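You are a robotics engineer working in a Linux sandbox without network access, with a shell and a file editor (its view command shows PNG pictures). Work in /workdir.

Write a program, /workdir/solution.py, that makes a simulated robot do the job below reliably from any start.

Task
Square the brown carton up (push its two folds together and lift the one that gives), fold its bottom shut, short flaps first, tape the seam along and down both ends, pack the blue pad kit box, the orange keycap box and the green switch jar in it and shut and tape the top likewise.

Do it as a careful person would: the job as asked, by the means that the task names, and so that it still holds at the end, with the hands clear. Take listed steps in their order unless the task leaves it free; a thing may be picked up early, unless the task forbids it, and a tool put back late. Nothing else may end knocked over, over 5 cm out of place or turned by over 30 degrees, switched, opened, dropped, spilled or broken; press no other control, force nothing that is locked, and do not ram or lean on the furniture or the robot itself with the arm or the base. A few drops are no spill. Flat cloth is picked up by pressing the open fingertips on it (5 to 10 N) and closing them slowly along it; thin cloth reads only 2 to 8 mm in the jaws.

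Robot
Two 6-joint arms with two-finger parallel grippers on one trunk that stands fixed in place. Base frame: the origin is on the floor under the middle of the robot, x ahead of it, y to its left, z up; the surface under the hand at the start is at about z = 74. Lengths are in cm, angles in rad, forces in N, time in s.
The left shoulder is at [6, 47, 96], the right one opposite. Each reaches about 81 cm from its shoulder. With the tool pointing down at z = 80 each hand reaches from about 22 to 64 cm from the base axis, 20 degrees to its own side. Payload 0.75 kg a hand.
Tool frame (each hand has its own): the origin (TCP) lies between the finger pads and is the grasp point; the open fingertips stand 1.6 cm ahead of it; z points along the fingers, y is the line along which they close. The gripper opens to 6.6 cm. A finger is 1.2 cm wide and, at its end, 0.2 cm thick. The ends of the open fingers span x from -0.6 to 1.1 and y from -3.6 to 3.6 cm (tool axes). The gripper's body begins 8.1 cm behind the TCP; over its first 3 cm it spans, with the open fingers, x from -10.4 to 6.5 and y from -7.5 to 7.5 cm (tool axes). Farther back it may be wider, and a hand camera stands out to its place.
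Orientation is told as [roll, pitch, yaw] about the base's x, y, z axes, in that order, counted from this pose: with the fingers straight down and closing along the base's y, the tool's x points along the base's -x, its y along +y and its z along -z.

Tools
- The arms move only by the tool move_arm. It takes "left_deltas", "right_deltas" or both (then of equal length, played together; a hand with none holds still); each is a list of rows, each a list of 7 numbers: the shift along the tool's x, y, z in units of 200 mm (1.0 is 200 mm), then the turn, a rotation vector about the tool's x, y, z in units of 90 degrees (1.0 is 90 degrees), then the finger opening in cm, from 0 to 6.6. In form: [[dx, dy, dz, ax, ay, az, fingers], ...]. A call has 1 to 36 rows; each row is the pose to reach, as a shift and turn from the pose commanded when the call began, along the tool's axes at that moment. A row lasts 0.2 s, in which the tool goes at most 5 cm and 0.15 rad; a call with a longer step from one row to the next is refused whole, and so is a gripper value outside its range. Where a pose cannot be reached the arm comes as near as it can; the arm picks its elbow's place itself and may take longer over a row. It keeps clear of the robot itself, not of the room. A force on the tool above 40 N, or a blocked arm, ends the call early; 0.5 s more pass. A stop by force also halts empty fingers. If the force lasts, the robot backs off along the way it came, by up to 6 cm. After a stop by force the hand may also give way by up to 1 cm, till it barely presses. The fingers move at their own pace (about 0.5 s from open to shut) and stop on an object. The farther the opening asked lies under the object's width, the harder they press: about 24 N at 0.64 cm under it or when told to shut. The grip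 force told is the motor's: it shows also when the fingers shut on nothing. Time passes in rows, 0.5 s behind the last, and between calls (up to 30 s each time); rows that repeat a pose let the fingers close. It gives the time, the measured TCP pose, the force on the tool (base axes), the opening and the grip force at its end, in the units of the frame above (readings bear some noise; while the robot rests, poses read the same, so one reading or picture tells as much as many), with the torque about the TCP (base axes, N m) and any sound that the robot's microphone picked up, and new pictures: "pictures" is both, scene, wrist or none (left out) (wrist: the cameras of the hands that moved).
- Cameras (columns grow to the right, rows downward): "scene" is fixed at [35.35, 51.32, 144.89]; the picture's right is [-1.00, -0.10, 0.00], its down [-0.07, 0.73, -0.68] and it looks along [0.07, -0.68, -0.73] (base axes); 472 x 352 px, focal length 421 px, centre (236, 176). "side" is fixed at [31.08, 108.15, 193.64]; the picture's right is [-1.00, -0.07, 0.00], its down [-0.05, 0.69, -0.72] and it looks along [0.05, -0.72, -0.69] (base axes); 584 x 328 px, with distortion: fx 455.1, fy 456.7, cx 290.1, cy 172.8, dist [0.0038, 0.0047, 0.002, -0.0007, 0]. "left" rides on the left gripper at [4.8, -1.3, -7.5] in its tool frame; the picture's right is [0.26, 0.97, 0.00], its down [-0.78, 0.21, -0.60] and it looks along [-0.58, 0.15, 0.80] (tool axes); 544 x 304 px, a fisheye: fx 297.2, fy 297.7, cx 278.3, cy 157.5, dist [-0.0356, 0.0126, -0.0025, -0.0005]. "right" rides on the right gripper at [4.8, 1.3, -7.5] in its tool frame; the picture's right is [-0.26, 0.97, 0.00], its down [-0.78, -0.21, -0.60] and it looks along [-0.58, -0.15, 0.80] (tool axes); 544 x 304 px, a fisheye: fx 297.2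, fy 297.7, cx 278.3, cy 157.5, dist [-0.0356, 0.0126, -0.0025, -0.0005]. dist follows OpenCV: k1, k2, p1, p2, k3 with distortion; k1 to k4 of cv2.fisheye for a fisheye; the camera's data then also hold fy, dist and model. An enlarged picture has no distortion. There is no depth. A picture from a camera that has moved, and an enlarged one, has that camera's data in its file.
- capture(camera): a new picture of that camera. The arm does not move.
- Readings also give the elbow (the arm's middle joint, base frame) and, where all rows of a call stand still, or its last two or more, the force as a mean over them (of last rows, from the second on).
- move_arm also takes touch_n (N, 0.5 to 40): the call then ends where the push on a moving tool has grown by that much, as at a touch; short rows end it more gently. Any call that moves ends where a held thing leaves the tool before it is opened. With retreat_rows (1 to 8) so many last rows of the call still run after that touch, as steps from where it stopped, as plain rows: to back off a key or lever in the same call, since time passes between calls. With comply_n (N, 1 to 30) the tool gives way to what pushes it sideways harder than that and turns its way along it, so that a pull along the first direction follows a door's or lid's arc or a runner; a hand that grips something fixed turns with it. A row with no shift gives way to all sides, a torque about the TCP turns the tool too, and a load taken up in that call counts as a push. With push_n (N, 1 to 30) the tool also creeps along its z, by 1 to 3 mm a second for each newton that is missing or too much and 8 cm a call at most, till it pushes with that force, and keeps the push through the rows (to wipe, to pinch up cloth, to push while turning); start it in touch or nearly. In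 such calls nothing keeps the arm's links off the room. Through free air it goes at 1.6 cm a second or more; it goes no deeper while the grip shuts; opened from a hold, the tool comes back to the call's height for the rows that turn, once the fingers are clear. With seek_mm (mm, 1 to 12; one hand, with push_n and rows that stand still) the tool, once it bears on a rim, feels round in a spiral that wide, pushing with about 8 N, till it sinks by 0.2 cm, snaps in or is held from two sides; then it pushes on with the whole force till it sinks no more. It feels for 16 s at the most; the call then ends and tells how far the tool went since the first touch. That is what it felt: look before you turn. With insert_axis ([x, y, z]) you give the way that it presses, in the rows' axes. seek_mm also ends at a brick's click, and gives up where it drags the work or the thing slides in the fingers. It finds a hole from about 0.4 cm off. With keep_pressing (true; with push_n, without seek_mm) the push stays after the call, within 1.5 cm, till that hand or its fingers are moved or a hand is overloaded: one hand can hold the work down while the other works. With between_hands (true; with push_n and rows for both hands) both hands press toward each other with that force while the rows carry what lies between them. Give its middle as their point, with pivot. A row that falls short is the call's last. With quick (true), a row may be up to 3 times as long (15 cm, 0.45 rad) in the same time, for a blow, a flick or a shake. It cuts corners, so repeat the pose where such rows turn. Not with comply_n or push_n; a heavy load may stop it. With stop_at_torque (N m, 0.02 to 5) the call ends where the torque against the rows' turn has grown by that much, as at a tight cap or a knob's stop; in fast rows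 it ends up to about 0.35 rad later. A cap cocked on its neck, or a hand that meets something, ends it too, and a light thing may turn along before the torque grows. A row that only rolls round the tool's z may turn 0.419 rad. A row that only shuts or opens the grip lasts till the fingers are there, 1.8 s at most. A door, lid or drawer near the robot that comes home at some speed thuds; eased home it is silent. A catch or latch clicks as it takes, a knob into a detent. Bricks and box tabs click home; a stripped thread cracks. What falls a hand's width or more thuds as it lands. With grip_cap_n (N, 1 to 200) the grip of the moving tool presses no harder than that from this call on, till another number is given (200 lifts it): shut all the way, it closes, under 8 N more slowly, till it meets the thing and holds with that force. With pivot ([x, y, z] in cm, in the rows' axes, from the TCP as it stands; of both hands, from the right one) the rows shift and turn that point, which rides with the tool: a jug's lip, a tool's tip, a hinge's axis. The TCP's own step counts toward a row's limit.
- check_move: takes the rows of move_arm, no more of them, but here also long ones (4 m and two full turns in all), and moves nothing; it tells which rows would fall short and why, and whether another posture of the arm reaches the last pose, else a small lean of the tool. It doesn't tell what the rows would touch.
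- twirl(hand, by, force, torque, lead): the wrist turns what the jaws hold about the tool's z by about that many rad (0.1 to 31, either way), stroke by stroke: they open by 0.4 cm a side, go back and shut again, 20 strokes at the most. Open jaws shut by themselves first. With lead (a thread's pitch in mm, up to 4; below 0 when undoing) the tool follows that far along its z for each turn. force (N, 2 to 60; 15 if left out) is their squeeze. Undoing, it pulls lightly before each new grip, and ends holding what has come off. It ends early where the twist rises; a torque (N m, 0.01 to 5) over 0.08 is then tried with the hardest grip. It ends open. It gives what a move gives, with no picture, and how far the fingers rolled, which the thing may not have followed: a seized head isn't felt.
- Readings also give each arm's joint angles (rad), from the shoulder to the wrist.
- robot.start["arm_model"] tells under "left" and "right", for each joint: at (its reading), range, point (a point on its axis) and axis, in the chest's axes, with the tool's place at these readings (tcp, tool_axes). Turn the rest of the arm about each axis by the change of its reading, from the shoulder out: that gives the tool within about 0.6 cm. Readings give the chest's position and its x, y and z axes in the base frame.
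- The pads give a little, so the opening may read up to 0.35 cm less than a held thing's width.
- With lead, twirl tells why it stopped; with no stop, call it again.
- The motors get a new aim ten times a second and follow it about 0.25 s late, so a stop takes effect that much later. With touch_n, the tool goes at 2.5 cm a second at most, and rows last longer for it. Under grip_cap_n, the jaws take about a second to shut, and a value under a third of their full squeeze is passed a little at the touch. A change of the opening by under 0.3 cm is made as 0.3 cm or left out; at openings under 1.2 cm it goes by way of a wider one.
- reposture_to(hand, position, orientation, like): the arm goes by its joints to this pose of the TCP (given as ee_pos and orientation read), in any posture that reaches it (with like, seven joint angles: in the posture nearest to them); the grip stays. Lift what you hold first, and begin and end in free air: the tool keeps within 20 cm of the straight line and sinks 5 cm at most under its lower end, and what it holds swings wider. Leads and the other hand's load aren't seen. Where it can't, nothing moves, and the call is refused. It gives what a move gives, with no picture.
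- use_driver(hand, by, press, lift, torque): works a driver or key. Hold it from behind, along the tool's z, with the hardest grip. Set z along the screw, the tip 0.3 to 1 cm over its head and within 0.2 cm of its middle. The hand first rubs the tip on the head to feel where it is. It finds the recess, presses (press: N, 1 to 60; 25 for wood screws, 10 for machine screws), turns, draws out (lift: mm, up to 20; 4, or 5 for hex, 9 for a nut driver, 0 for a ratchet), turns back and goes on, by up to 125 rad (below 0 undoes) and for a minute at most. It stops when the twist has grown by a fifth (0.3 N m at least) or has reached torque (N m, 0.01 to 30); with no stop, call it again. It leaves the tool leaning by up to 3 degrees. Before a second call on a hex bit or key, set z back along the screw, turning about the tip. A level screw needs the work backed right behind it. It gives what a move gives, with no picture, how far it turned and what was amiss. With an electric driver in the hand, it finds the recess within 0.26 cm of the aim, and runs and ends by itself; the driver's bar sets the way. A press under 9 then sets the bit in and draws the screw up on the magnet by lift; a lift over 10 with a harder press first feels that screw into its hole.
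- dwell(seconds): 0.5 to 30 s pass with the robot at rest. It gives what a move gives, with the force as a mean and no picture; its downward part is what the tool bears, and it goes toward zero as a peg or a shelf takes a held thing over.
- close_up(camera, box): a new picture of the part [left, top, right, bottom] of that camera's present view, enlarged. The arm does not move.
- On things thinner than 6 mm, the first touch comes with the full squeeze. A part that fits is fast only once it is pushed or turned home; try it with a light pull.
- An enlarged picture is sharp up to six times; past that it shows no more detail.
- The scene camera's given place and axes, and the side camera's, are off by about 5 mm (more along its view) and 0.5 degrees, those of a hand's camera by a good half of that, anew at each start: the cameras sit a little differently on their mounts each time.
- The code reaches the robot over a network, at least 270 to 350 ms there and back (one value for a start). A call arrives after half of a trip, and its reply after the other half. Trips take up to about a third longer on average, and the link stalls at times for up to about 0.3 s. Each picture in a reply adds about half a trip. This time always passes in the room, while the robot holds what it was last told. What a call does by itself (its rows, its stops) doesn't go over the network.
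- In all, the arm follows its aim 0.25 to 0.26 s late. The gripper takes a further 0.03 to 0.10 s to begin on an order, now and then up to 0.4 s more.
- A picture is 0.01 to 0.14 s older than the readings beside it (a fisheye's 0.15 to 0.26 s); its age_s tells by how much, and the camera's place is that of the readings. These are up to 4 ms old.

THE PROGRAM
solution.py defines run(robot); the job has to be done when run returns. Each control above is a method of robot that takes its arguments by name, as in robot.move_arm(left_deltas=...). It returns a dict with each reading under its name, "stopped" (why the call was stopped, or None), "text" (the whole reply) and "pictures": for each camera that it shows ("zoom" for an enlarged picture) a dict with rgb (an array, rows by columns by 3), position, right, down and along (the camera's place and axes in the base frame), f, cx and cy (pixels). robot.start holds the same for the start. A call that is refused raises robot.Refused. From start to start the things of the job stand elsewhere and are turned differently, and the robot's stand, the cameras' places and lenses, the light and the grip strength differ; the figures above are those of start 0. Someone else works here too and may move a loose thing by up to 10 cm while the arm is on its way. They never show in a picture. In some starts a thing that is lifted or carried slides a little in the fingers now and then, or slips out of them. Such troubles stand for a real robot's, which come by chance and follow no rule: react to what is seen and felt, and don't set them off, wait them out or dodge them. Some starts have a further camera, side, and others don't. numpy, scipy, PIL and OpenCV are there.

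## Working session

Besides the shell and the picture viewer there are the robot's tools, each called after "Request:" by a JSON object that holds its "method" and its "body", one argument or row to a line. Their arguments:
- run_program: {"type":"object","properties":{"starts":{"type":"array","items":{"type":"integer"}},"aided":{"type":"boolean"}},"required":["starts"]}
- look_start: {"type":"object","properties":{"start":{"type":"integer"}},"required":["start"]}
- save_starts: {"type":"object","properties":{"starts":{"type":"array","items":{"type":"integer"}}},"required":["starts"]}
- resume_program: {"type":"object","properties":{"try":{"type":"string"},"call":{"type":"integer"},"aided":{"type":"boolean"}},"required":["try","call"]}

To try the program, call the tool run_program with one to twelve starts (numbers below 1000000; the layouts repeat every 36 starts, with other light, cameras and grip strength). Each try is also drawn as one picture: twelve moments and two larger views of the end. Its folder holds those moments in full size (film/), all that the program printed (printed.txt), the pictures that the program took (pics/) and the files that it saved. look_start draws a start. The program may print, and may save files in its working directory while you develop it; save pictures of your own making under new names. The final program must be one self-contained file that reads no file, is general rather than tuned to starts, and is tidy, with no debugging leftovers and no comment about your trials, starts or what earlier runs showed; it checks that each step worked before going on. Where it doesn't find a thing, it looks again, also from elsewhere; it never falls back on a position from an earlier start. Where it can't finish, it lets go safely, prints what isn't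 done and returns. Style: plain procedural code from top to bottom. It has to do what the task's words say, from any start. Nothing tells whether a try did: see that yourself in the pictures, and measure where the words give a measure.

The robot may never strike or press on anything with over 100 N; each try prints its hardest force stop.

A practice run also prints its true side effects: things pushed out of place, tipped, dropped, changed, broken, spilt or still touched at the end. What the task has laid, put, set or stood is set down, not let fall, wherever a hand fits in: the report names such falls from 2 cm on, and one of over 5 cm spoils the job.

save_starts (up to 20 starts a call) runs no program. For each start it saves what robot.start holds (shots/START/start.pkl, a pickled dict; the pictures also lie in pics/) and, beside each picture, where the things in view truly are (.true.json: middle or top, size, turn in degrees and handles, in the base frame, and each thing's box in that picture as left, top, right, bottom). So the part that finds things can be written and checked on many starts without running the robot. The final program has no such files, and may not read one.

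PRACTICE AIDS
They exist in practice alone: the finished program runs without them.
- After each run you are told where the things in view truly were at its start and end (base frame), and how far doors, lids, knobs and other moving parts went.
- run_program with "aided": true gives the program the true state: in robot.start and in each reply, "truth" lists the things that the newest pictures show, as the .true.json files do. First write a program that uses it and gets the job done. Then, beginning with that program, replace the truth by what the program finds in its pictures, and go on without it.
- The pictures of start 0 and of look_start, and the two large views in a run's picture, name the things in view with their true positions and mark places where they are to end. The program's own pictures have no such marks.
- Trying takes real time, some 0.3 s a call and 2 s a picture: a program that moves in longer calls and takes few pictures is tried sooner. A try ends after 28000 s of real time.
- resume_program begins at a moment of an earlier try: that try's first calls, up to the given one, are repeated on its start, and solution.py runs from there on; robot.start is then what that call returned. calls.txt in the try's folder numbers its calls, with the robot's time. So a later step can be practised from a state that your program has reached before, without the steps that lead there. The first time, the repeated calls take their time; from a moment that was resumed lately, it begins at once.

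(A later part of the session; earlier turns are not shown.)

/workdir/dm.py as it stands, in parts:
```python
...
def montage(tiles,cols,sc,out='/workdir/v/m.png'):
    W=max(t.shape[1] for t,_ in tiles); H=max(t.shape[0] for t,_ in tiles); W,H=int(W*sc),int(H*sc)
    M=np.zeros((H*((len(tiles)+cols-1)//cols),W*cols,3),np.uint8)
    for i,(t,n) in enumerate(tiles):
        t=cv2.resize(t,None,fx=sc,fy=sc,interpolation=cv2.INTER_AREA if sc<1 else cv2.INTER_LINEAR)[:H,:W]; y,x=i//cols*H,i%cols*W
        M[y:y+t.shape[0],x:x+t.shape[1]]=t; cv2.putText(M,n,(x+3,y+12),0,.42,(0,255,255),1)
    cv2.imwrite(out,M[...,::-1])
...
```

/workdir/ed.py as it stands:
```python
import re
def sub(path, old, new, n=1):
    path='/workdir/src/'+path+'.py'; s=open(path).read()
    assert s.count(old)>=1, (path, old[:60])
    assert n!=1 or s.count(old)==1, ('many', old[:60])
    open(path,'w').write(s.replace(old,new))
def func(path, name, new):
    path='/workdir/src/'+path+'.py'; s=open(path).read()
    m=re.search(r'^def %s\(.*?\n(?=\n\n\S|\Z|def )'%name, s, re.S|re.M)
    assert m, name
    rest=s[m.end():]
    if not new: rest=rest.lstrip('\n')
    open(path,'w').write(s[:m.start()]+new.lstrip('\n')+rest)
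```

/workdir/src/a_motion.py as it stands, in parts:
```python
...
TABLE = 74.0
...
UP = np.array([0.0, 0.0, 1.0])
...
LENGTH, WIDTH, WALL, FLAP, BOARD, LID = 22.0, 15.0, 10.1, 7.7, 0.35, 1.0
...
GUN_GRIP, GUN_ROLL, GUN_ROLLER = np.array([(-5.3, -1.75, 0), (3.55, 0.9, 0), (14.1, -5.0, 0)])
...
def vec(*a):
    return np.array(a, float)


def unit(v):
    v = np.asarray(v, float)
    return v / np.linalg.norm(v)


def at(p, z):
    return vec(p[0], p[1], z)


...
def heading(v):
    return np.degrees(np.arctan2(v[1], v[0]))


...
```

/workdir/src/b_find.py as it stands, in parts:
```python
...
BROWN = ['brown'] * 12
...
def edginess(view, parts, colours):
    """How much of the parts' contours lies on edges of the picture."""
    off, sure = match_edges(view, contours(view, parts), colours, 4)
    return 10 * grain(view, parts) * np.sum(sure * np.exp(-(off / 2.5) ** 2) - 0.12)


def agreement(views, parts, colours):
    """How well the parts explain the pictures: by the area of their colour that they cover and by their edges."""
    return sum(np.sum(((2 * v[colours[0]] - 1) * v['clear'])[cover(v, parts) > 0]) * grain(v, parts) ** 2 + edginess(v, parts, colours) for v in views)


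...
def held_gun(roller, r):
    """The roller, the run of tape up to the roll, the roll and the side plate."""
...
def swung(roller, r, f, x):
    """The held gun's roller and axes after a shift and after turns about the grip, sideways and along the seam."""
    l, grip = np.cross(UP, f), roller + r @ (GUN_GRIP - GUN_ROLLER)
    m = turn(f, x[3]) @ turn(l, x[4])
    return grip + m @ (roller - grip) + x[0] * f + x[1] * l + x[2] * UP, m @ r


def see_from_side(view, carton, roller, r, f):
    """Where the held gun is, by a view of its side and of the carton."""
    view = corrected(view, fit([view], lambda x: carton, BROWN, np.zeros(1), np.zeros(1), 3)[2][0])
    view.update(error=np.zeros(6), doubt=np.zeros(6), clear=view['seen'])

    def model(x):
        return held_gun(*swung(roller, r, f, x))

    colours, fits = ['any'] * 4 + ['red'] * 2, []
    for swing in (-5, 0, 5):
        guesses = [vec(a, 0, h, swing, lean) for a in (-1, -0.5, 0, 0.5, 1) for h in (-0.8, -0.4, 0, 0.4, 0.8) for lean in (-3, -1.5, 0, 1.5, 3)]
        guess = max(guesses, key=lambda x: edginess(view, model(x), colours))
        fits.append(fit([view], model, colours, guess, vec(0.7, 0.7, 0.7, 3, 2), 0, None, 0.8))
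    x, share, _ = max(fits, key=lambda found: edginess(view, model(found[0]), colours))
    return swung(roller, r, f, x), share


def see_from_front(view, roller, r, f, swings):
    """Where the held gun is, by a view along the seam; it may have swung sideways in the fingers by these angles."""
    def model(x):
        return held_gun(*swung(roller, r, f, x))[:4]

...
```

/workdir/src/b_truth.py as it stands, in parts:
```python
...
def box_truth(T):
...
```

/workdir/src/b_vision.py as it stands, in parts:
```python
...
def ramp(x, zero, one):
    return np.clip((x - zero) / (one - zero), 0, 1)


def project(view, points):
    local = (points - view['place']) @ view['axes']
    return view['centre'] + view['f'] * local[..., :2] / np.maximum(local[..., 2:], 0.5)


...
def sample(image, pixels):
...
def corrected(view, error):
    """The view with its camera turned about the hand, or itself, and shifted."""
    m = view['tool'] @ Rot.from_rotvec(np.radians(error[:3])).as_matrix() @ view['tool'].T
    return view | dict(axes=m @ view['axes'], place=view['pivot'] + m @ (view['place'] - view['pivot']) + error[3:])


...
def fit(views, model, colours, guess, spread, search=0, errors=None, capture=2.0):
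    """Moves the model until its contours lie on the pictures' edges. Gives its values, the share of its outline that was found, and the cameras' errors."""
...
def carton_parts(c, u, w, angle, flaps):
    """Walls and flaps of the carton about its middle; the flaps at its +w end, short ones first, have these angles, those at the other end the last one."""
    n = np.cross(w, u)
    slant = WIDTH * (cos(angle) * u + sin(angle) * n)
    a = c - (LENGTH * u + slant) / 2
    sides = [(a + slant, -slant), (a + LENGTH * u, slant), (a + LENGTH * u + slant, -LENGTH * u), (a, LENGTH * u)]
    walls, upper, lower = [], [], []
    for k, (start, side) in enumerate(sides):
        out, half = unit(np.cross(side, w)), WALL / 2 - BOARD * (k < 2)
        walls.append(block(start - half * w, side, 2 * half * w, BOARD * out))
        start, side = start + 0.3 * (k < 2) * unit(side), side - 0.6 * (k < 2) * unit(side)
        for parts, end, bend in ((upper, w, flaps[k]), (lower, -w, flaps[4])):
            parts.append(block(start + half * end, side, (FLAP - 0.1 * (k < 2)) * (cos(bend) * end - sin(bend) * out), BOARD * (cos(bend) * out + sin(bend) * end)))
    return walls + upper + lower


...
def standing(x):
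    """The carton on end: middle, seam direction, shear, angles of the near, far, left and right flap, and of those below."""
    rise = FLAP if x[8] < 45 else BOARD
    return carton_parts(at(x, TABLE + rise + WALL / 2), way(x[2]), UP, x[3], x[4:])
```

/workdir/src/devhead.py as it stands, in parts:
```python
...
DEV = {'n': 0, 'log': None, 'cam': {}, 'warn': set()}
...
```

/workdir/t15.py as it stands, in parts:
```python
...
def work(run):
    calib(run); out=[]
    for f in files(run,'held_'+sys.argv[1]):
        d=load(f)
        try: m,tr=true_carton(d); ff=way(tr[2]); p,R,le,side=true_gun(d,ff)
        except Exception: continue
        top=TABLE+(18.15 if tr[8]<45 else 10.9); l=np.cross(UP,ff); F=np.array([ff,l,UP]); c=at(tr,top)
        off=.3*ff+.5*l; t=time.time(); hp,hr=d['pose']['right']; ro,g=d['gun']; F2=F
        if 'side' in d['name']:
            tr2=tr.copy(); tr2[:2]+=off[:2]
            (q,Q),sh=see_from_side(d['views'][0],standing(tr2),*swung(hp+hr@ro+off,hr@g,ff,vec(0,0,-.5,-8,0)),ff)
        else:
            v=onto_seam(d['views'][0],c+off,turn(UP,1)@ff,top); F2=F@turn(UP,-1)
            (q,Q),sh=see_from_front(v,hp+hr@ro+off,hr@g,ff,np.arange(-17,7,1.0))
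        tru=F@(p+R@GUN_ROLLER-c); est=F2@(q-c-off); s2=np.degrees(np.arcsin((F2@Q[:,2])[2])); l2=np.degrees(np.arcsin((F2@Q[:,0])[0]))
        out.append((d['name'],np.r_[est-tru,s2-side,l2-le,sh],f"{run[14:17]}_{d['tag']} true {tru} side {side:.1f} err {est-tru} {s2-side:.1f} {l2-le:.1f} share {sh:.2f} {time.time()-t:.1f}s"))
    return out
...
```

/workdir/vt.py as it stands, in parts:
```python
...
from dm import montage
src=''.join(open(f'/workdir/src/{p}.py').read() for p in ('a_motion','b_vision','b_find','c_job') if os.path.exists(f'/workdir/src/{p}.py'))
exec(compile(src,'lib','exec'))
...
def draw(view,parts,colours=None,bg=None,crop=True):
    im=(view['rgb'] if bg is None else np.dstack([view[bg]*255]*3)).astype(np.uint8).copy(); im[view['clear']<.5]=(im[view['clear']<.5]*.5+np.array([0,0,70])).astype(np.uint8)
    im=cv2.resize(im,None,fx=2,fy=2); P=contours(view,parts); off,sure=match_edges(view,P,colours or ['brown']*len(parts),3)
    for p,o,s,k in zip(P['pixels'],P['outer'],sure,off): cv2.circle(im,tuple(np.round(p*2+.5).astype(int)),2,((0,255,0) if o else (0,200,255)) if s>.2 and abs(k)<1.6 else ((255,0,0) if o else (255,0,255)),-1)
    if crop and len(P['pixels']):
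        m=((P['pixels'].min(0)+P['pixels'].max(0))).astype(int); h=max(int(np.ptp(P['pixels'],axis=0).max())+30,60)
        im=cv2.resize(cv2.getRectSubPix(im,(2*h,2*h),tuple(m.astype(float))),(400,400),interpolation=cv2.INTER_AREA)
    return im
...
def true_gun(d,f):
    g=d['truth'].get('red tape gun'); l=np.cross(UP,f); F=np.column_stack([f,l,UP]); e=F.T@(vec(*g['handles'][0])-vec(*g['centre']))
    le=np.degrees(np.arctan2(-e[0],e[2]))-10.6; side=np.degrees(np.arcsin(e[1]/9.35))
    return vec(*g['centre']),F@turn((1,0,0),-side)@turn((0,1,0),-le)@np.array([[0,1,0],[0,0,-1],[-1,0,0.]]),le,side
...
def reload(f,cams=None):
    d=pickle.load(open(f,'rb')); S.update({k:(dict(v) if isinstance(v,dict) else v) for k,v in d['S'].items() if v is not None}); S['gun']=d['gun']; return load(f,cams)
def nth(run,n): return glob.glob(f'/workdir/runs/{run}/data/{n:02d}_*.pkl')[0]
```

View /workdir/v/m.png

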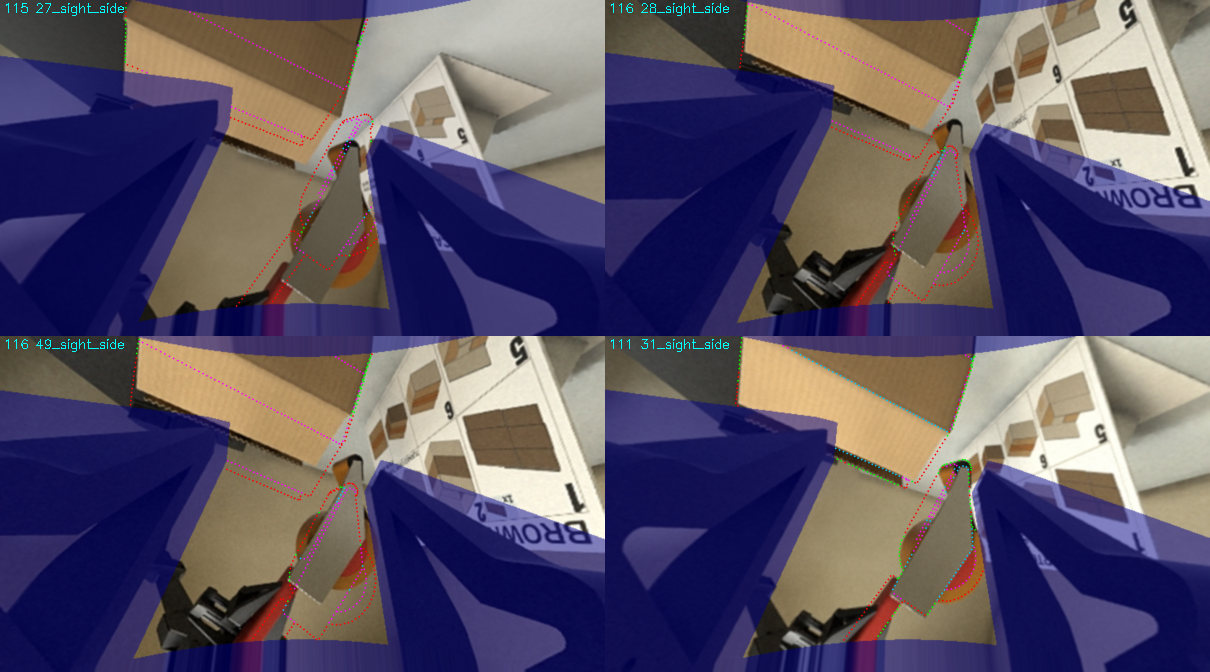

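```bash
cd /workdir && export OMP_NUM_THREADS=1 OPENBLAS_NUM_THREADS=1; cat t15.py | head -30; python3 - <<'E'
from ed import *
func('b_find','see_from_side','''
def see_from_side(view, carton, roller, r, f):
    """Where the held gun is, by a view of its side and of the carton; and how well the worse of the two is seen."""
    view = view | dict(doubt=vec(3, 3, 3, 0.4, 0.4, 0.4), clear=view['seen'])
    edges, turns = ['any'] * 12, [vec(x, y, 0, 0, 0, 0) for x in (-4, 0, 4) for y in (-7.5, -5, -2.5, 0, 2.5, 5, 7.5)]
    fits = [fit([view], lambda x: carton, edges, np.zeros(1), np.zeros(1), 0, view['error'] + turn, 1.6) for turn in turns]
    _, known, errors = max(fits, key=lambda found: agreement([corrected(view, found[2][0])], carton, BROWN) / 10 + edginess(corrected(view, found[2][0]), carton, edges))
    view = corrected(view, errors[0]) | dict(error=np.zeros(6), doubt=np.zeros(6))

    def model(x):
        return held_gun(*swung(roller, r, f, x))

    colours, fits = ['any'] * 4 + ['red'] * 2, []
    for swing in (-6, 0, 6):
        guesses = [vec(a, 0, h, swing, lean) for a in np.arange(-1.5, 1.6, 0.6) for h in np.arange(-2, 2.1, 0.5) for lean in (-4, -2, 0, 2, 4)]
        guess = max(guesses, key=lambda x: edginess(view, model(x), colours))
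        fits.append(fit([view], model, colours, guess, vec(0.7, 0.7, 0.7, 3, 2), 0, None, 0.8))
    x, share, _ = max(fits, key=lambda found: edginess(view, model(found[0]), colours))
    DEV['side'] = (view, known, share, errors[0], x)  #dev
    return swung(roller, r, f, x), min(share, known + 0.1)
''')
E
cat > t20.py <<'E'
from vt import *
T=[]
for f in sorted(glob.glob('/workdir/runs/'+sys.argv[1]+'/data/*_sight_side.pkl'))[int(sys.argv[2]):int(sys.argv[3])]:
    d=reload(f); A=d['args']; v=d['views'][0]; c,F,top=A['c'],A['f'],A['top']
    carton=standing(np.r_[c[:2],heading(F),90,A['flaps'],0 if top>TABLE+WALL+FLAP else 90]); (p,r),(ro,gun)=d['pose']['right'],d['gun']
    t=time.time(); (q,m),sh=see_from_side(v,carton,p+r@ro,r@gun,F); w,known,share,E,x=DEV['side']
    g,R,le,side=true_gun(d,F); ct=box_truth(d['truth'])[0]; B=np.array([F,np.cross(UP,F),UP])
    print(d['tag'],'%.2f %.2f'%(known,share),(E-v['error'])[:3],x,'err',B@(q-c-(g+R@GUN_ROLLER-at(ct,TABLE))),'%.1f %.1f'%(np.degrees(np.arcsin(m[2,2]))-side,np.degrees(np.arcsin(m[:,0]@F))-le),'%.1fs'%(time.time()-t))
    T.append((cv2.resize(draw(w,carton+held_gun(q,m),['any']*16+['red']*2,crop=False),None,fx=.3,fy=.3,interpolation=cv2.INTER_AREA),d['tag']))
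montage(T,4,1)
E
python3 t20.py '066*' 0 30
```

```text
from vt import *
from multiprocessing import Pool
def work(run):
    calib(run); out=[]
    for f in files(run,'held_'+sys.argv[1]):
        d=load(f)
        try: m,tr=true_carton(d); ff=way(tr[2]); p,R,le,side=true_gun(d,ff)
        except Exception: continue
        top=TABLE+(18.15 if tr[8]<45 else 10.9); l=np.cross(UP,ff); F=np.array([ff,l,UP]); c=at(tr,top)
        off=.3*ff+.5*l; t=time.time(); hp,hr=d['pose']['right']; ro,g=d['gun']; F2=F
        if 'side' in d['name']:
            tr2=tr.copy(); tr2[:2]+=off[:2]
            (q,Q),sh=see_from_side(d['views'][0],standing(tr2),*swung(hp+hr@ro+off,hr@g,ff,vec(0,0,-.5,-8,0)),ff)
        else:
            v=onto_seam(d['views'][0],c+off,turn(UP,1)@ff,top); F2=F@turn(UP,-1)
            (q,Q),sh=see_from_front(v,hp+hr@ro+off,hr@g,ff,np.arange(-17,7,1.0))
        tru=F@(p+R@GUN_ROLLER-c); est=F2@(q-c-off); s2=np.degrees(np.arcsin((F2@Q[:,2])[2])); l2=np.degrees(np.arcsin((F2@Q[:,0])[0]))
        out.append((d['name'],np.r_[est-tru,s2-side,l2-le,sh],f"{run[14:17]}_{d['tag']} true {tru} side {side:.1f} err {est-tru} {s2-side:.1f} {l2-le:.1f} share {sh:.2f} {time.time()-t:.1f}s"))
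    return out
with Pool(2) as p: R=sum(p.map(work,runs('06[45]_*')),[])
for n,e,s in R:
    if abs(e[1])>.65 or abs(e[3])>3.5 or 'side' in n: print(s)
for k in ('side','hover','wall','on','mid'):
    E=np.array([e for n,e,s in R if n.endswith(k)])
    if len(E): print(k,len(E),np.median(E,0).round(2).tolist(),E.std(0).round(2).tolist())
111 31_sight_side 0.77 0.65 [ 3.2 -3.   0.5] [ 0.3 -0.1 -0.9  7.8  0.8] err [-0.3  0.6  0.3] -0.1 0.2 7.2s
111 40_sight_side 0.74 0.67 [ 3.  -2.2  0.5] [-0.2 -0.3 -0.6  7.7  0.4] err [-0.3  0.1  0. ] 0.4 0.4 6.8s
111 49_sight_side 0.74 0.62 [ 3.2 -2.4  0.6] [-0.2 -0.4 -0.6  8.   0.3] err [-0.4  0.2 -0.1] 0.3 -0.6 7.4s
111 58_sight_side 0.81 0.54 [ 2.6 -2.3  0.4] [ 0.4 -0.5 -1.3  7.8  0.6] err [-0.5  0.6  0.1] -0.6 -0.2 6.9s
111 59_sight_side 0.79 0.65 [ 2.6 -2.3  0.4] [-0.1 -0.3 -0.6  0.7  0.5] err [ 0.  -0.6 -1.3] 2.6 1.2 7.0s
114 20_sight_side 0.80 0.74 [1.  3.1 0.1] [ 0.1 -0.6  0.   1.   1.3] err [-0.5  1.   0.3] -3.7 -1.2 7.0s
114 29_sight_side 0.78 0.75 [1.5 4.2 0.5] [-0.1 -0.6 -0.9  5.1  1.1] err [-0.5  0.5 -0.1] -2.4 -0.6 6.9s
114 38_sight_side 0.40 0.66 [1.5 6.4 0.8] [-0.6 -1.  -1.4 -2.  -0.4] err [-0.4 -0.8 -0.8] 1.1 0.5 6.5s
114 47_sight_side 0.76 0.64 [1.9 3.6 0.9] [-0.3 -0.4 -0.9 -3.2 -1.7] err [ 0.4 -1.4 -0. ] 4.1 2.0 7.0s
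115 27_sight_side 0.80 0.68 [4.2 6.  2.1] [-0.2 -0.1 -1.3  6.3 -0.9] err [-0.   0.4  0.4] -0.9 -0.7 6.2s
115 28_sight_side 0.80 0.64 [4.3 5.9 2.2] [-1.4  0.3 -2.1  6.6 -0.5] err [ 0.6 -1.   0.4] 3.3 1.5 6.4s
115 29_sight_side 0.77 0.30 [4.2 6.1 2.1] [-1.  -0.5 -2.2  0.1 -1.1] err [ 1.  -2.7  1.6] 8.9 4.0 7.5s
116 28_sight_side 0.41 0.69 [ 0.3 -7.6  1. ] [-0.7 -0.9 -0.2 -3.1 -1. ] err [-0.5 -0.   0.2] 0.3 1.3 7.0s
116 29_sight_side 0.37 0.73 [-0.  -7.6  0.8] [ 0.7 -0.7  0.8 -3.8  0.9] err [-0.7 -0.   0.2] 1.0 0.8 6.9s
116 30_sight_side 0.38 0.61 [ 0.  -7.7  0.7] [ 0.8 -0.7  1.6 -6.3  1. ] err [-0.7  0.7 -0.1] -0.9 0.6 7.2s
116 35_sight_side 0.29 0.71 [ 0.2 -7.6  1.1] [-0.8 -0.7 -0.2 -3.5 -1.5] err [-0.9  0.2  0.2] 0.6 0.5 6.9s
116 36_sight_side 0.32 0.33 [ 0.3 -7.7  1.3] [ 0.3 -0.2  1.  -6.2 -2. ] err [-1.   1.7  0.2] -2.1 0.6 6.9s
116 37_sight_side 0.32 0.60 [ 0.3 -7.8  1.1] [ 0.6 -1.   1.7 -4.3  0.7] err [-0.6  0.3  0.1] 0.3 1.0 6.5s
116 42_sight_side 0.33 0.68 [ 0.2 -7.6  1.3] [-0.9 -0.8 -0.2 -3.4 -1.8] err [-0.7  0.1  0.2] 0.4 1.1 6.8s
116 43_sight_side 0.30 0.67 [ 0.2 -7.6  1.3] [ 0.5 -0.8  0.7 -4.3 -1.4] err [-0.8  0.1  0.1] 0.5 0.8 7.5s
116 44_sight_side 0.39 0.61 [ 0.2 -8.   1.5] [ 0.6 -0.8  1.9 -6.9  1.1] err [-1.4  0.6  0.2] -1.0 -0.8 5.1s
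116 49_sight_side 0.28 0.73 [ 0.1 -7.8  1.2] [-0.6 -0.8 -0.3  0.7 -1.4] err [-0.7  0.2  0.2] -1.0 0.5 6.8s
116 50_sight_side 0.31 0.66 [ 0.1 -7.5  1.3] [ 0.6 -0.5  0.4  2.8  2.8] err [-0.7  0.1  0.1] 0.4 1.1 6.5s
116 51_sight_side 0.29 0.67 [ 0.2 -7.8  1.1] [ 0.6 -0.2  0.7  7.5  5.8] err [-0.4 -0.1  0.1] 1.2 1.5 6.4s
```

View /workdir/v/m.png

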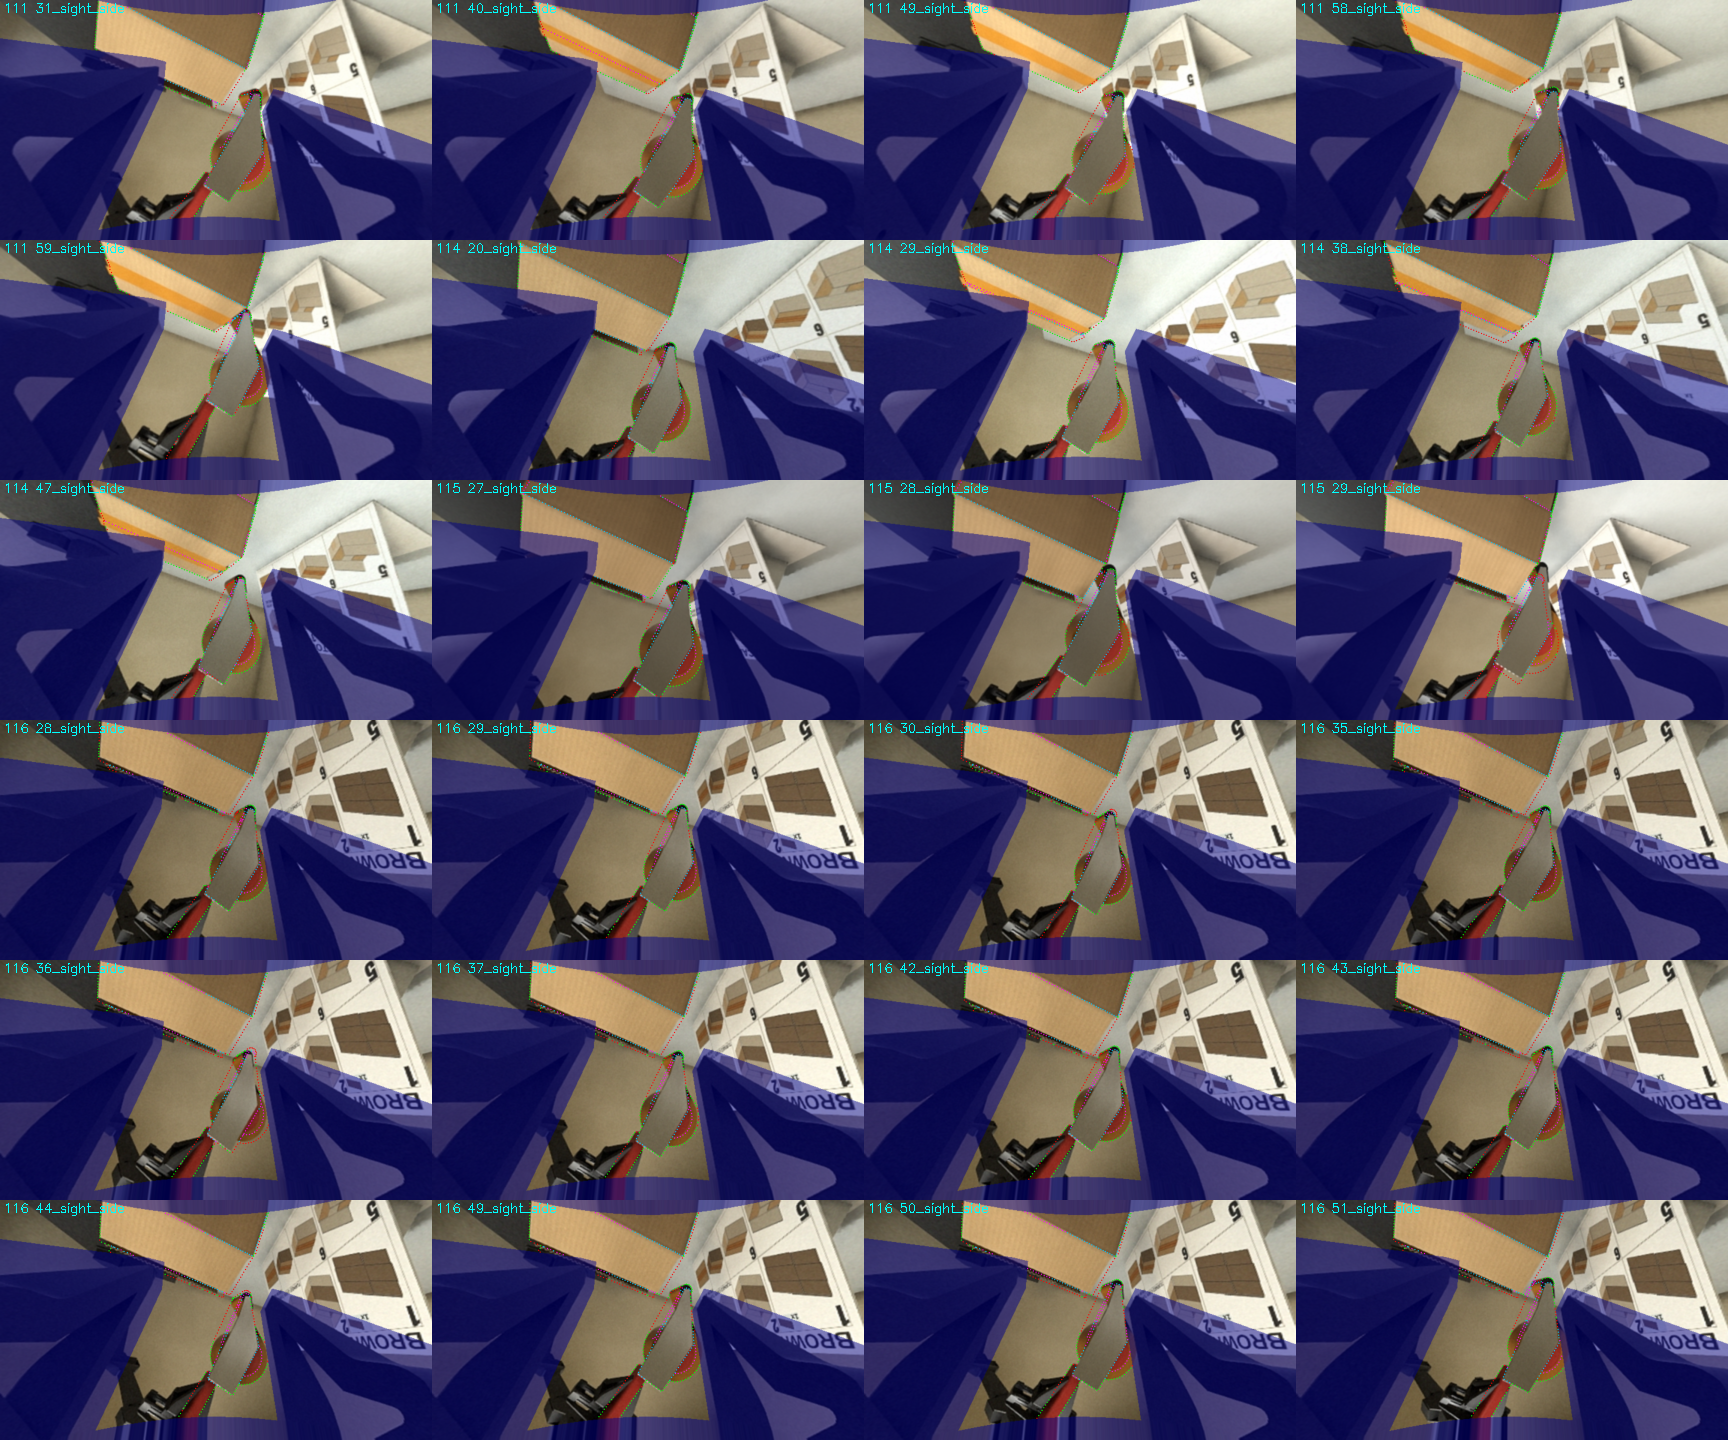

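```bash
cd /workdir && export OMP_NUM_THREADS=1 OPENBLAS_NUM_THREADS=1; python3 - <<'E'
from ed import *
sub('b_find',"doubt=vec(3, 3, 3, 0.4, 0.4, 0.4), clear","doubt=vec(4, 4, 4, 1.2, 1.2, 1.2), clear")
sub('b_find',"for y in (-7.5, -5, -2.5, 0, 2.5, 5, 7.5)]","for y in range(-8, 9, 2)]")
sub('b_find',"key=lambda found: agreement([corrected(view, found[2][0])], carton, BROWN) / 10 + edginess(corrected(view, found[2][0]), carton, edges))","key=lambda found: (1 + found[1]) * edginess(corrected(view, found[2][0]), carton, edges))")
sub('b_find',"for a in np.arange(-1.5, 1.6, 0.6) for h in np.arange(-2, 2.1, 0.5) for lean in (-4, -2, 0, 2, 4)]","for a in (-1.2, -0.6, 0, 0.6, 1.2) for h in np.arange(-2.4, 2, 0.6) for lean in (-4, -2, 0, 2, 4)]")
E
python3 t20.py '066*' 0 30
```

```text
111 31_sight_side 0.78 0.60 [ 2.  -3.1  0.1] [ 0.2 -0.1 -0.7  6.3 -1. ] err [0.2 0.1 0.6] 1.4 2.1 5.8s
111 40_sight_side 0.63 0.49 [  2.3 -10.6  -0.4] [ 1.3  0.3 -0.5  0.8  1. ] err [ 1.1 -1.6 -0. ] 7.3 -0.2 5.6s
111 49_sight_side 0.78 0.60 [ 2.1 -2.5  0.4] [-0.6 -0.1 -0.5  7.5 -1.1] err [-0.3  0.3  0.1] 0.7 0.8 5.4s
111 58_sight_side 0.79 0.57 [ 2.1 -2.3  0.3] [ 0.1 -0.2 -1.2  7.1  0.2] err [-0.7  0.6  0.2] 0.1 0.2 5.1s
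111 59_sight_side 0.80 0.63 [ 2.1 -2.3  0.3] [-0.1 -0.3 -0.5  2.9  1.8] err [-0.4  0.2 -1.3] 0.4 -0.1 5.7s
114 20_sight_side 0.82 0.77 [ 0.6  2.4 -0.2] [ 0.  -0.   0.1 -0.1  1.4] err [-0.6  1.2  0.4] -2.6 -1.4 5.5s
114 29_sight_side 0.79 0.72 [0.4 3.9 0.1] [-0.2 -0.7 -0.8  6.1  0.5] err [-0.4  0.7  0. ] -3.4 0.1 5.9s
114 38_sight_side 0.80 0.70 [0.6 3.4 0.3] [-0.2 -0.9 -0.6  1.4  0.8] err [-0.5  0.5 -0. ] -2.3 -0.7 6.1s
114 47_sight_side 0.76 0.72 [0.4 3.3 0.4] [-0.4 -0.3 -0.6  1.5  0.5] err [-0.5  0.3  0. ] -0.6 -0.1 5.9s
115 27_sight_side 0.75 0.58 [2.3 4.8 1.4] [-0.3  0.2 -1.1  6.7 -0.4] err [-0.4  0.8  0.6] -1.3 -1.2 6.1s
115 28_sight_side 0.85 0.68 [2.9 4.9 1.6] [-1.5  0.5 -1.9  6.7 -0.5] err [ 0.4 -0.8  0.6] 3.2 1.4 6.1s
115 29_sight_side 0.81 0.56 [2.6 4.9 1.5] [-1.  -0.1 -2.9  5.3 -0.1] err [ 0.7 -0.6  0.9] 3.7 2.9 6.2s
116 28_sight_side 0.62 0.74 [-0.7 -6.1 -0.1] [-0.7 -0.9 -0.1 -0.5 -0. ] err [-0.8  0.9  0.2] -2.3 0.3 5.6s
116 29_sight_side 0.63 0.73 [-0.6 -5.9  0. ] [ 0.8 -0.8  0.8 -2.3  1. ] err [-0.7  0.4  0.2] -0.5 0.7 5.3s
116 30_sight_side 0.66 0.74 [-0.2 -6.  -0.2] [ 1.  -0.8  1.8 -6.   2.1] err [-0.9  0.7  0. ] -1.2 -0.5 5.9s
116 35_sight_side 0.42 0.50 [-0.6 -3.2  0.5] [-1.2 -0.5 -1.  -4.7 -3.8] err [-0.5  0.1 -0.4] 1.8 2.7 5.8s
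116 36_sight_side 0.42 0.37 [-0.6 -3.4  0.5] [ 0.  -0.3  0.6 -6.2 -2.3] err [-1.1  1.7 -0.2] -2.1 1.0 6.2s
116 37_sight_side 0.47 0.40 [-0.7 -3.8  0.5] [ 0.1 -0.4  1.2 -5.6 -1.8] err [-0.3  0.4 -0.2] 1.7 3.4 6.7s
116 42_sight_side 0.47 0.54 [-0.2 -2.8  0.5] [-1.1 -0.6 -0.9 -4.1 -3.4] err [-0.4  0.1 -0.4] 1.1 2.7 7.1s
116 43_sight_side 0.43 0.45 [-0.2 -2.8  0.5] [ 0.  -0.3  0.1 -5.9 -3.8] err [-0.4  0.2 -0.3] 2.1 3.3 6.3s
116 44_sight_side 0.41 0.35 [-0.2 -2.7  0.7] [ 0.  -0.1  1.  -6.4 -2. ] err [-0.8  1.5 -0.5] -1.5 2.3 6.6s
116 49_sight_side 0.42 0.64 [-0.6 -3.2  0.6] [-1.  -0.8 -1.  -1.8 -2.8] err [-0.6 -0.6 -0.5] 1.5 1.9 5.8s
116 50_sight_side 0.43 0.54 [-0.8 -3.4  0.5] [ 0.4 -0.7 -0.2  6.3  2.4] err [-0.8  1.1 -0.3] -3.1 1.6 6.3s
116 51_sight_side 0.44 0.66 [-1.  -4.   0.5] [ 0.4 -0.8  0.3  9.1  5.1] err [-0.4 -0.2 -0.2] -0.3 2.1 6.0s
```

```bash
cd /workdir && export OMP_NUM_THREADS=1 OPENBLAS_NUM_THREADS=1; sed -i 's/fx=.3,fy=.3/fx=.55,fy=.55/; s/montage(T,4,1)/montage(T,2,1)/' t20.py; python3 t20.py '066*' 14 16; grep -A1 -E "#(24|31) standing" runs/066_start116/log.txt
```

```text
116 30_sight_side 0.66 0.74 [-0.2 -6.  -0.2] [ 1.  -0.8  1.8 -6.   2.1] err [-0.9  0.7  0. ] -1.2 -0.5 6.8s
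116 35_sight_side 0.42 0.50 [-0.6 -3.2  0.5] [-1.2 -0.5 -1.  -4.7 -3.8] err [-0.5  0.1 -0.4] 1.8 2.7 5.7s
  #24 standing [ 34.8  -5.  -18.1  87.9  92.4  87.   45.7  50.6] share 0.79
       err [-0.1 -0.4  0.5 -4.7  0.4 -1.6  0.1  0.3] w [-0. -0. -1.]
--
  #31 standing [ 34.8  -4.9 -18.1  87.9  92.7  88.   45.6  47.7] share 0.79
       err [-0.1 -0.4  0.5 -4.7  0.7 -0.6 -0.  -2.6] w [-0. -0. -1.]
```

View /workdir/v/m.png

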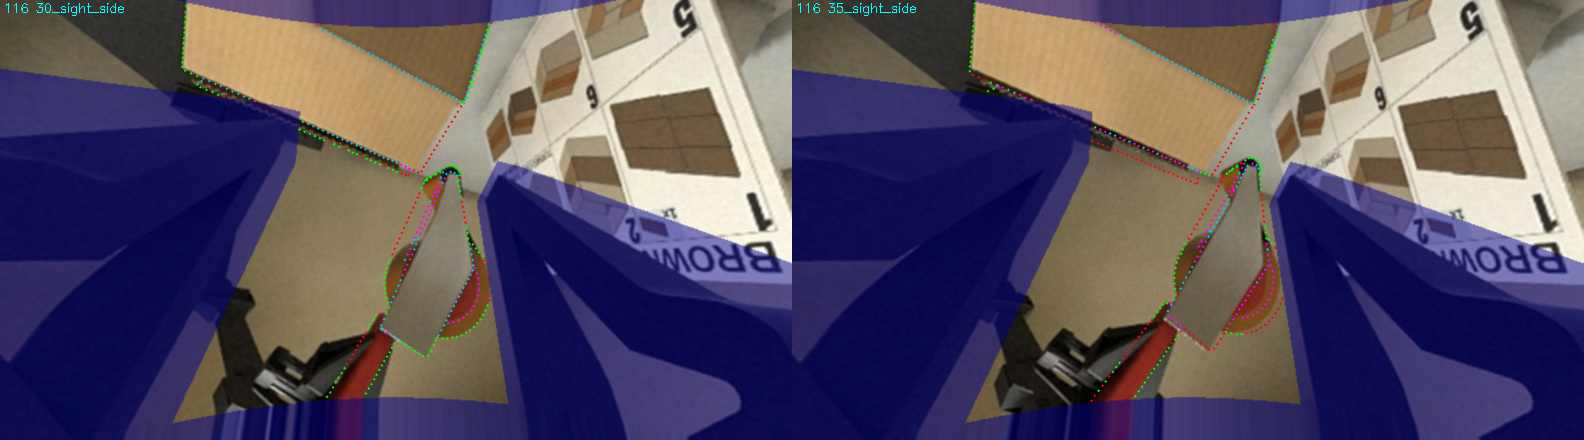

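```bash
cd /workdir && export OMP_NUM_THREADS=1 OPENBLAS_NUM_THREADS=1; python3 - <<'E'
from vt import *
d=reload(nth('066_start116',35))
for k,t in d['truth'].items():
    if 'carton' in k: print(k,t.get('size'),t.get('centre'))
E
```

```text
brown carton [22.0, 10.1, 0.4] [37.6, 2.6, 86.6]
brown carton front bottom flap None [36.7, 0.0, 94.4]
brown carton left bottom flap None [41.8, -6.8, 91.4]
brown carton back bottom flap None [33.0, -8.9, 94.1]
brown carton left wall None [45.4, -8.2, 86.6]
brown carton right bottom flap None [27.8, -2.3, 91.2]
brown carton back wall None [32.0, -11.7, 86.6]
brown carton front top flap None [37.6, 2.6, 77.8]
brown carton right wall None [24.2, -1.0, 86.6]
brown carton left top flap None [45.4, -8.2, 78.2]
brown carton right top flap None [24.2, -1.0, 78.2]
```

```bash
cd /workdir && export OMP_NUM_THREADS=1 OPENBLAS_NUM_THREADS=1; python3 - <<'E'
from ed import *
sub('b_vision',"start, side = start + 0.3 * (k < 2) * unit(side), side - 0.6 * (k < 2) * unit(side)","start, side = start + 0.3 * unit(side), side - 0.6 * unit(side)")
func('b_find','see_from_side','''
def onto_side(view, carton):
    """The view of the carton's left side, corrected by the carton's edges; and the share of them that was found."""
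    view = view | dict(doubt=vec(4, 4, 4, 0.8, 0.8, 0.8), clear=view['seen'])
    edges, wall, flap = ['any'] * 12, carton[2], carton[6]
    hinge = flap[1] + np.linspace(0.1, 0.9, 20)[:, None] * (flap[5] - flap[1])

    def merit(found):
        v = corrected(view, found[2][0])
        above, below = (project(v, hinge + 0.9 * unit(side)) for side in (flap[3] - flap[1], wall[1] - wall[3]))
        shade = ramp(sample(v['light'], above) - sample(v['light'], below), 0, 0.3) * sample(v['brown'], above) * sample(v['seen'], below)
        return (1 + found[1]) * edginess(v, carton, edges) + 60 * shade.mean()

    turns = [vec(x, y, 0, 0, 0, 0) for x in (-4, 0, 4) for y in range(-8, 9, 2)]
    _, share, errors = max((fit([view], lambda x: carton, edges, np.zeros(1), np.zeros(1), 0, view['error'] + t, 1.6) for t in turns), key=merit)
    DEV['side'] = [errors[0], share]  #dev
    return corrected(view, errors[0]) | dict(error=np.zeros(6), doubt=np.zeros(6)), share


def see_from_side(view, roller, r, f):
    """Where the held gun is, by a view of its side."""
    def model(x):
        return held_gun(*swung(roller, r, f, x))

    colours, fits = ['any'] * 4 + ['red'] * 2, []
    for swing in (-6, 0, 6):
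        guesses = [vec(a, 0, h, swing, lean) for a in (-1.2, -0.6, 0, 0.6, 1.2) for h in np.arange(-2.4, 2, 0.6) for lean in (-4, -2, 0, 2, 4)]
        guess = max(guesses, key=lambda x: edginess(view, model(x), colours))
        fits.append(fit([view], model, colours, guess, vec(0.7, 0.7, 0.7, 3, 2), 0, None, 0.8))
    x, share, _ = max(fits, key=lambda found: edginess(view, model(found[0]), colours))
    return swung(roller, r, f, x), share
''')
s=open('t20.py').read()
s=s.replace("(q,m),sh=see_from_side(v,carton,p+r@ro,r@gun,F); w,known,share,E,x=DEV['side']","w,known=onto_side(v,carton); (q,m),share=see_from_side(w,p+r@ro,r@gun,F); E=DEV['side'][0]; x=''").replace("np.r_[c[:2],heading(F),90,","np.r_[c[:2],heading(F),88.5,").replace('.55','.3').replace('T,2,1','T,4,1')
open('t20.py','w').write(s)
E
(python3 t20.py '066*' 0 12 > /tmp/a.txt & python3 t20.py '066*' 12 24 > /tmp/b.txt; wait); cat /tmp/a.txt /tmp/b.txt
```

```text
111 31_sight_side 0.94 0.62 [ 1.9 -3.5  0.1]  err [-0.2  0.8  0.3] -0.2 0.2 6.0s
111 40_sight_side 0.85 0.56 [ 2.8 -2.2  0.6]  err [ 0.1 -0.2 -0.1] 1.5 1.7 7.0s
111 49_sight_side 0.87 0.59 [ 3.1 -2.5  0.7]  err [-0.  -0.2 -0.2] 1.2 0.8 6.8s
111 58_sight_side 0.82 0.55 [ 2.8 -2.2  0.5]  err [-0.5  0.3  0. ] 0.3 0.0 6.7s
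111 59_sight_side 0.82 0.69 [ 2.8 -2.2  0.5]  err [-0.2 -0.2 -1.5] 0.5 -0.4 6.8s
114 20_sight_side 0.95 0.68 [-0.2  2.  -0.4]  err [-0.1  1.2  0.3] -2.7 0.1 6.0s
114 29_sight_side 0.72 0.72 [-0.   4.1  0. ]  err [-0.2  0.6 -0. ] -3.1 0.2 6.4s
114 38_sight_side 0.62 0.52 [1.3 7.3 0.9]  err [ 0.  -0.9 -0.9] 1.9 2.2 5.7s
114 47_sight_side 0.73 0.63 [0.3 2.9 0.3]  err [ 0.2  0.1 -0. ] -0.8 1.1 6.6s
115 27_sight_side 0.92 0.56 [1.9 4.5 1.4]  err [-0.1  0.6  0.6] -0.7 -1.0 6.9s
115 28_sight_side 0.95 0.63 [2.  4.6 1.5]  err [ 0.8 -0.8  0.5] 2.9 2.3 6.5s
115 29_sight_side 0.87 0.56 [1.8 4.5 1.4]  err [ 0.9 -0.7  0.9] 3.6 3.1 7.0s
116 28_sight_side 0.60 0.69 [-1.5 -7.   0.1]  err [-0.2  0.3  0.2] -0.4 1.6 5.8s
116 29_sight_side 0.67 0.65 [-0.9 -6.9  0. ]  err [ 0.1 -0.   0.2] 0.9 2.3 6.1s
116 30_sight_side 0.78 0.68 [-0.8 -7.1 -0.1]  err [-0.3  0.6  0.1] -1.0 0.5 6.2s
116 35_sight_side 0.47 0.75 [-0.9 -5.6  0.4]  err [-0.5  0.1 -0.1] 0.2 1.2 7.0s
116 36_sight_side 0.51 0.29 [-1.1 -6.2  0.2]  err [-0.4  1.8  1. ] -2.0 2.7 6.5s
116 37_sight_side 0.51 0.71 [-1.2 -6.7  0.1]  err [-0.2  0.4 -0. ] -0.1 1.3 6.5s
116 42_sight_side 0.48 0.58 [-0.8 -5.3  0.4]  err [-0.5 -0.1 -0.2] 1.3 1.2 6.1s
116 43_sight_side 0.63 0.68 [-0.9 -7.3 -0.1]  err [-0.5  0.4  0.1] 0.4 0.6 5.5s
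116 44_sight_side 0.44 0.59 [-1.  -6.8  0.3]  err [-1.1  1.1 -0.1] -2.1 -1.2 6.3s
116 49_sight_side 0.49 0.66 [-0.8 -5.4  0.5]  err [-0.4  0.5 -0.3] -2.6 0.8 5.9s
116 50_sight_side 0.54 0.67 [-0.9 -5.9  0.6]  err [ 0.1 -0.2 -0.1] 0.3 2.6 6.0s
116 51_sight_side 0.45 0.57 [-1.1 -5.5  0.4]  err [-0.  -0.3 -0.3] 0.6 2.3 6.4s
```

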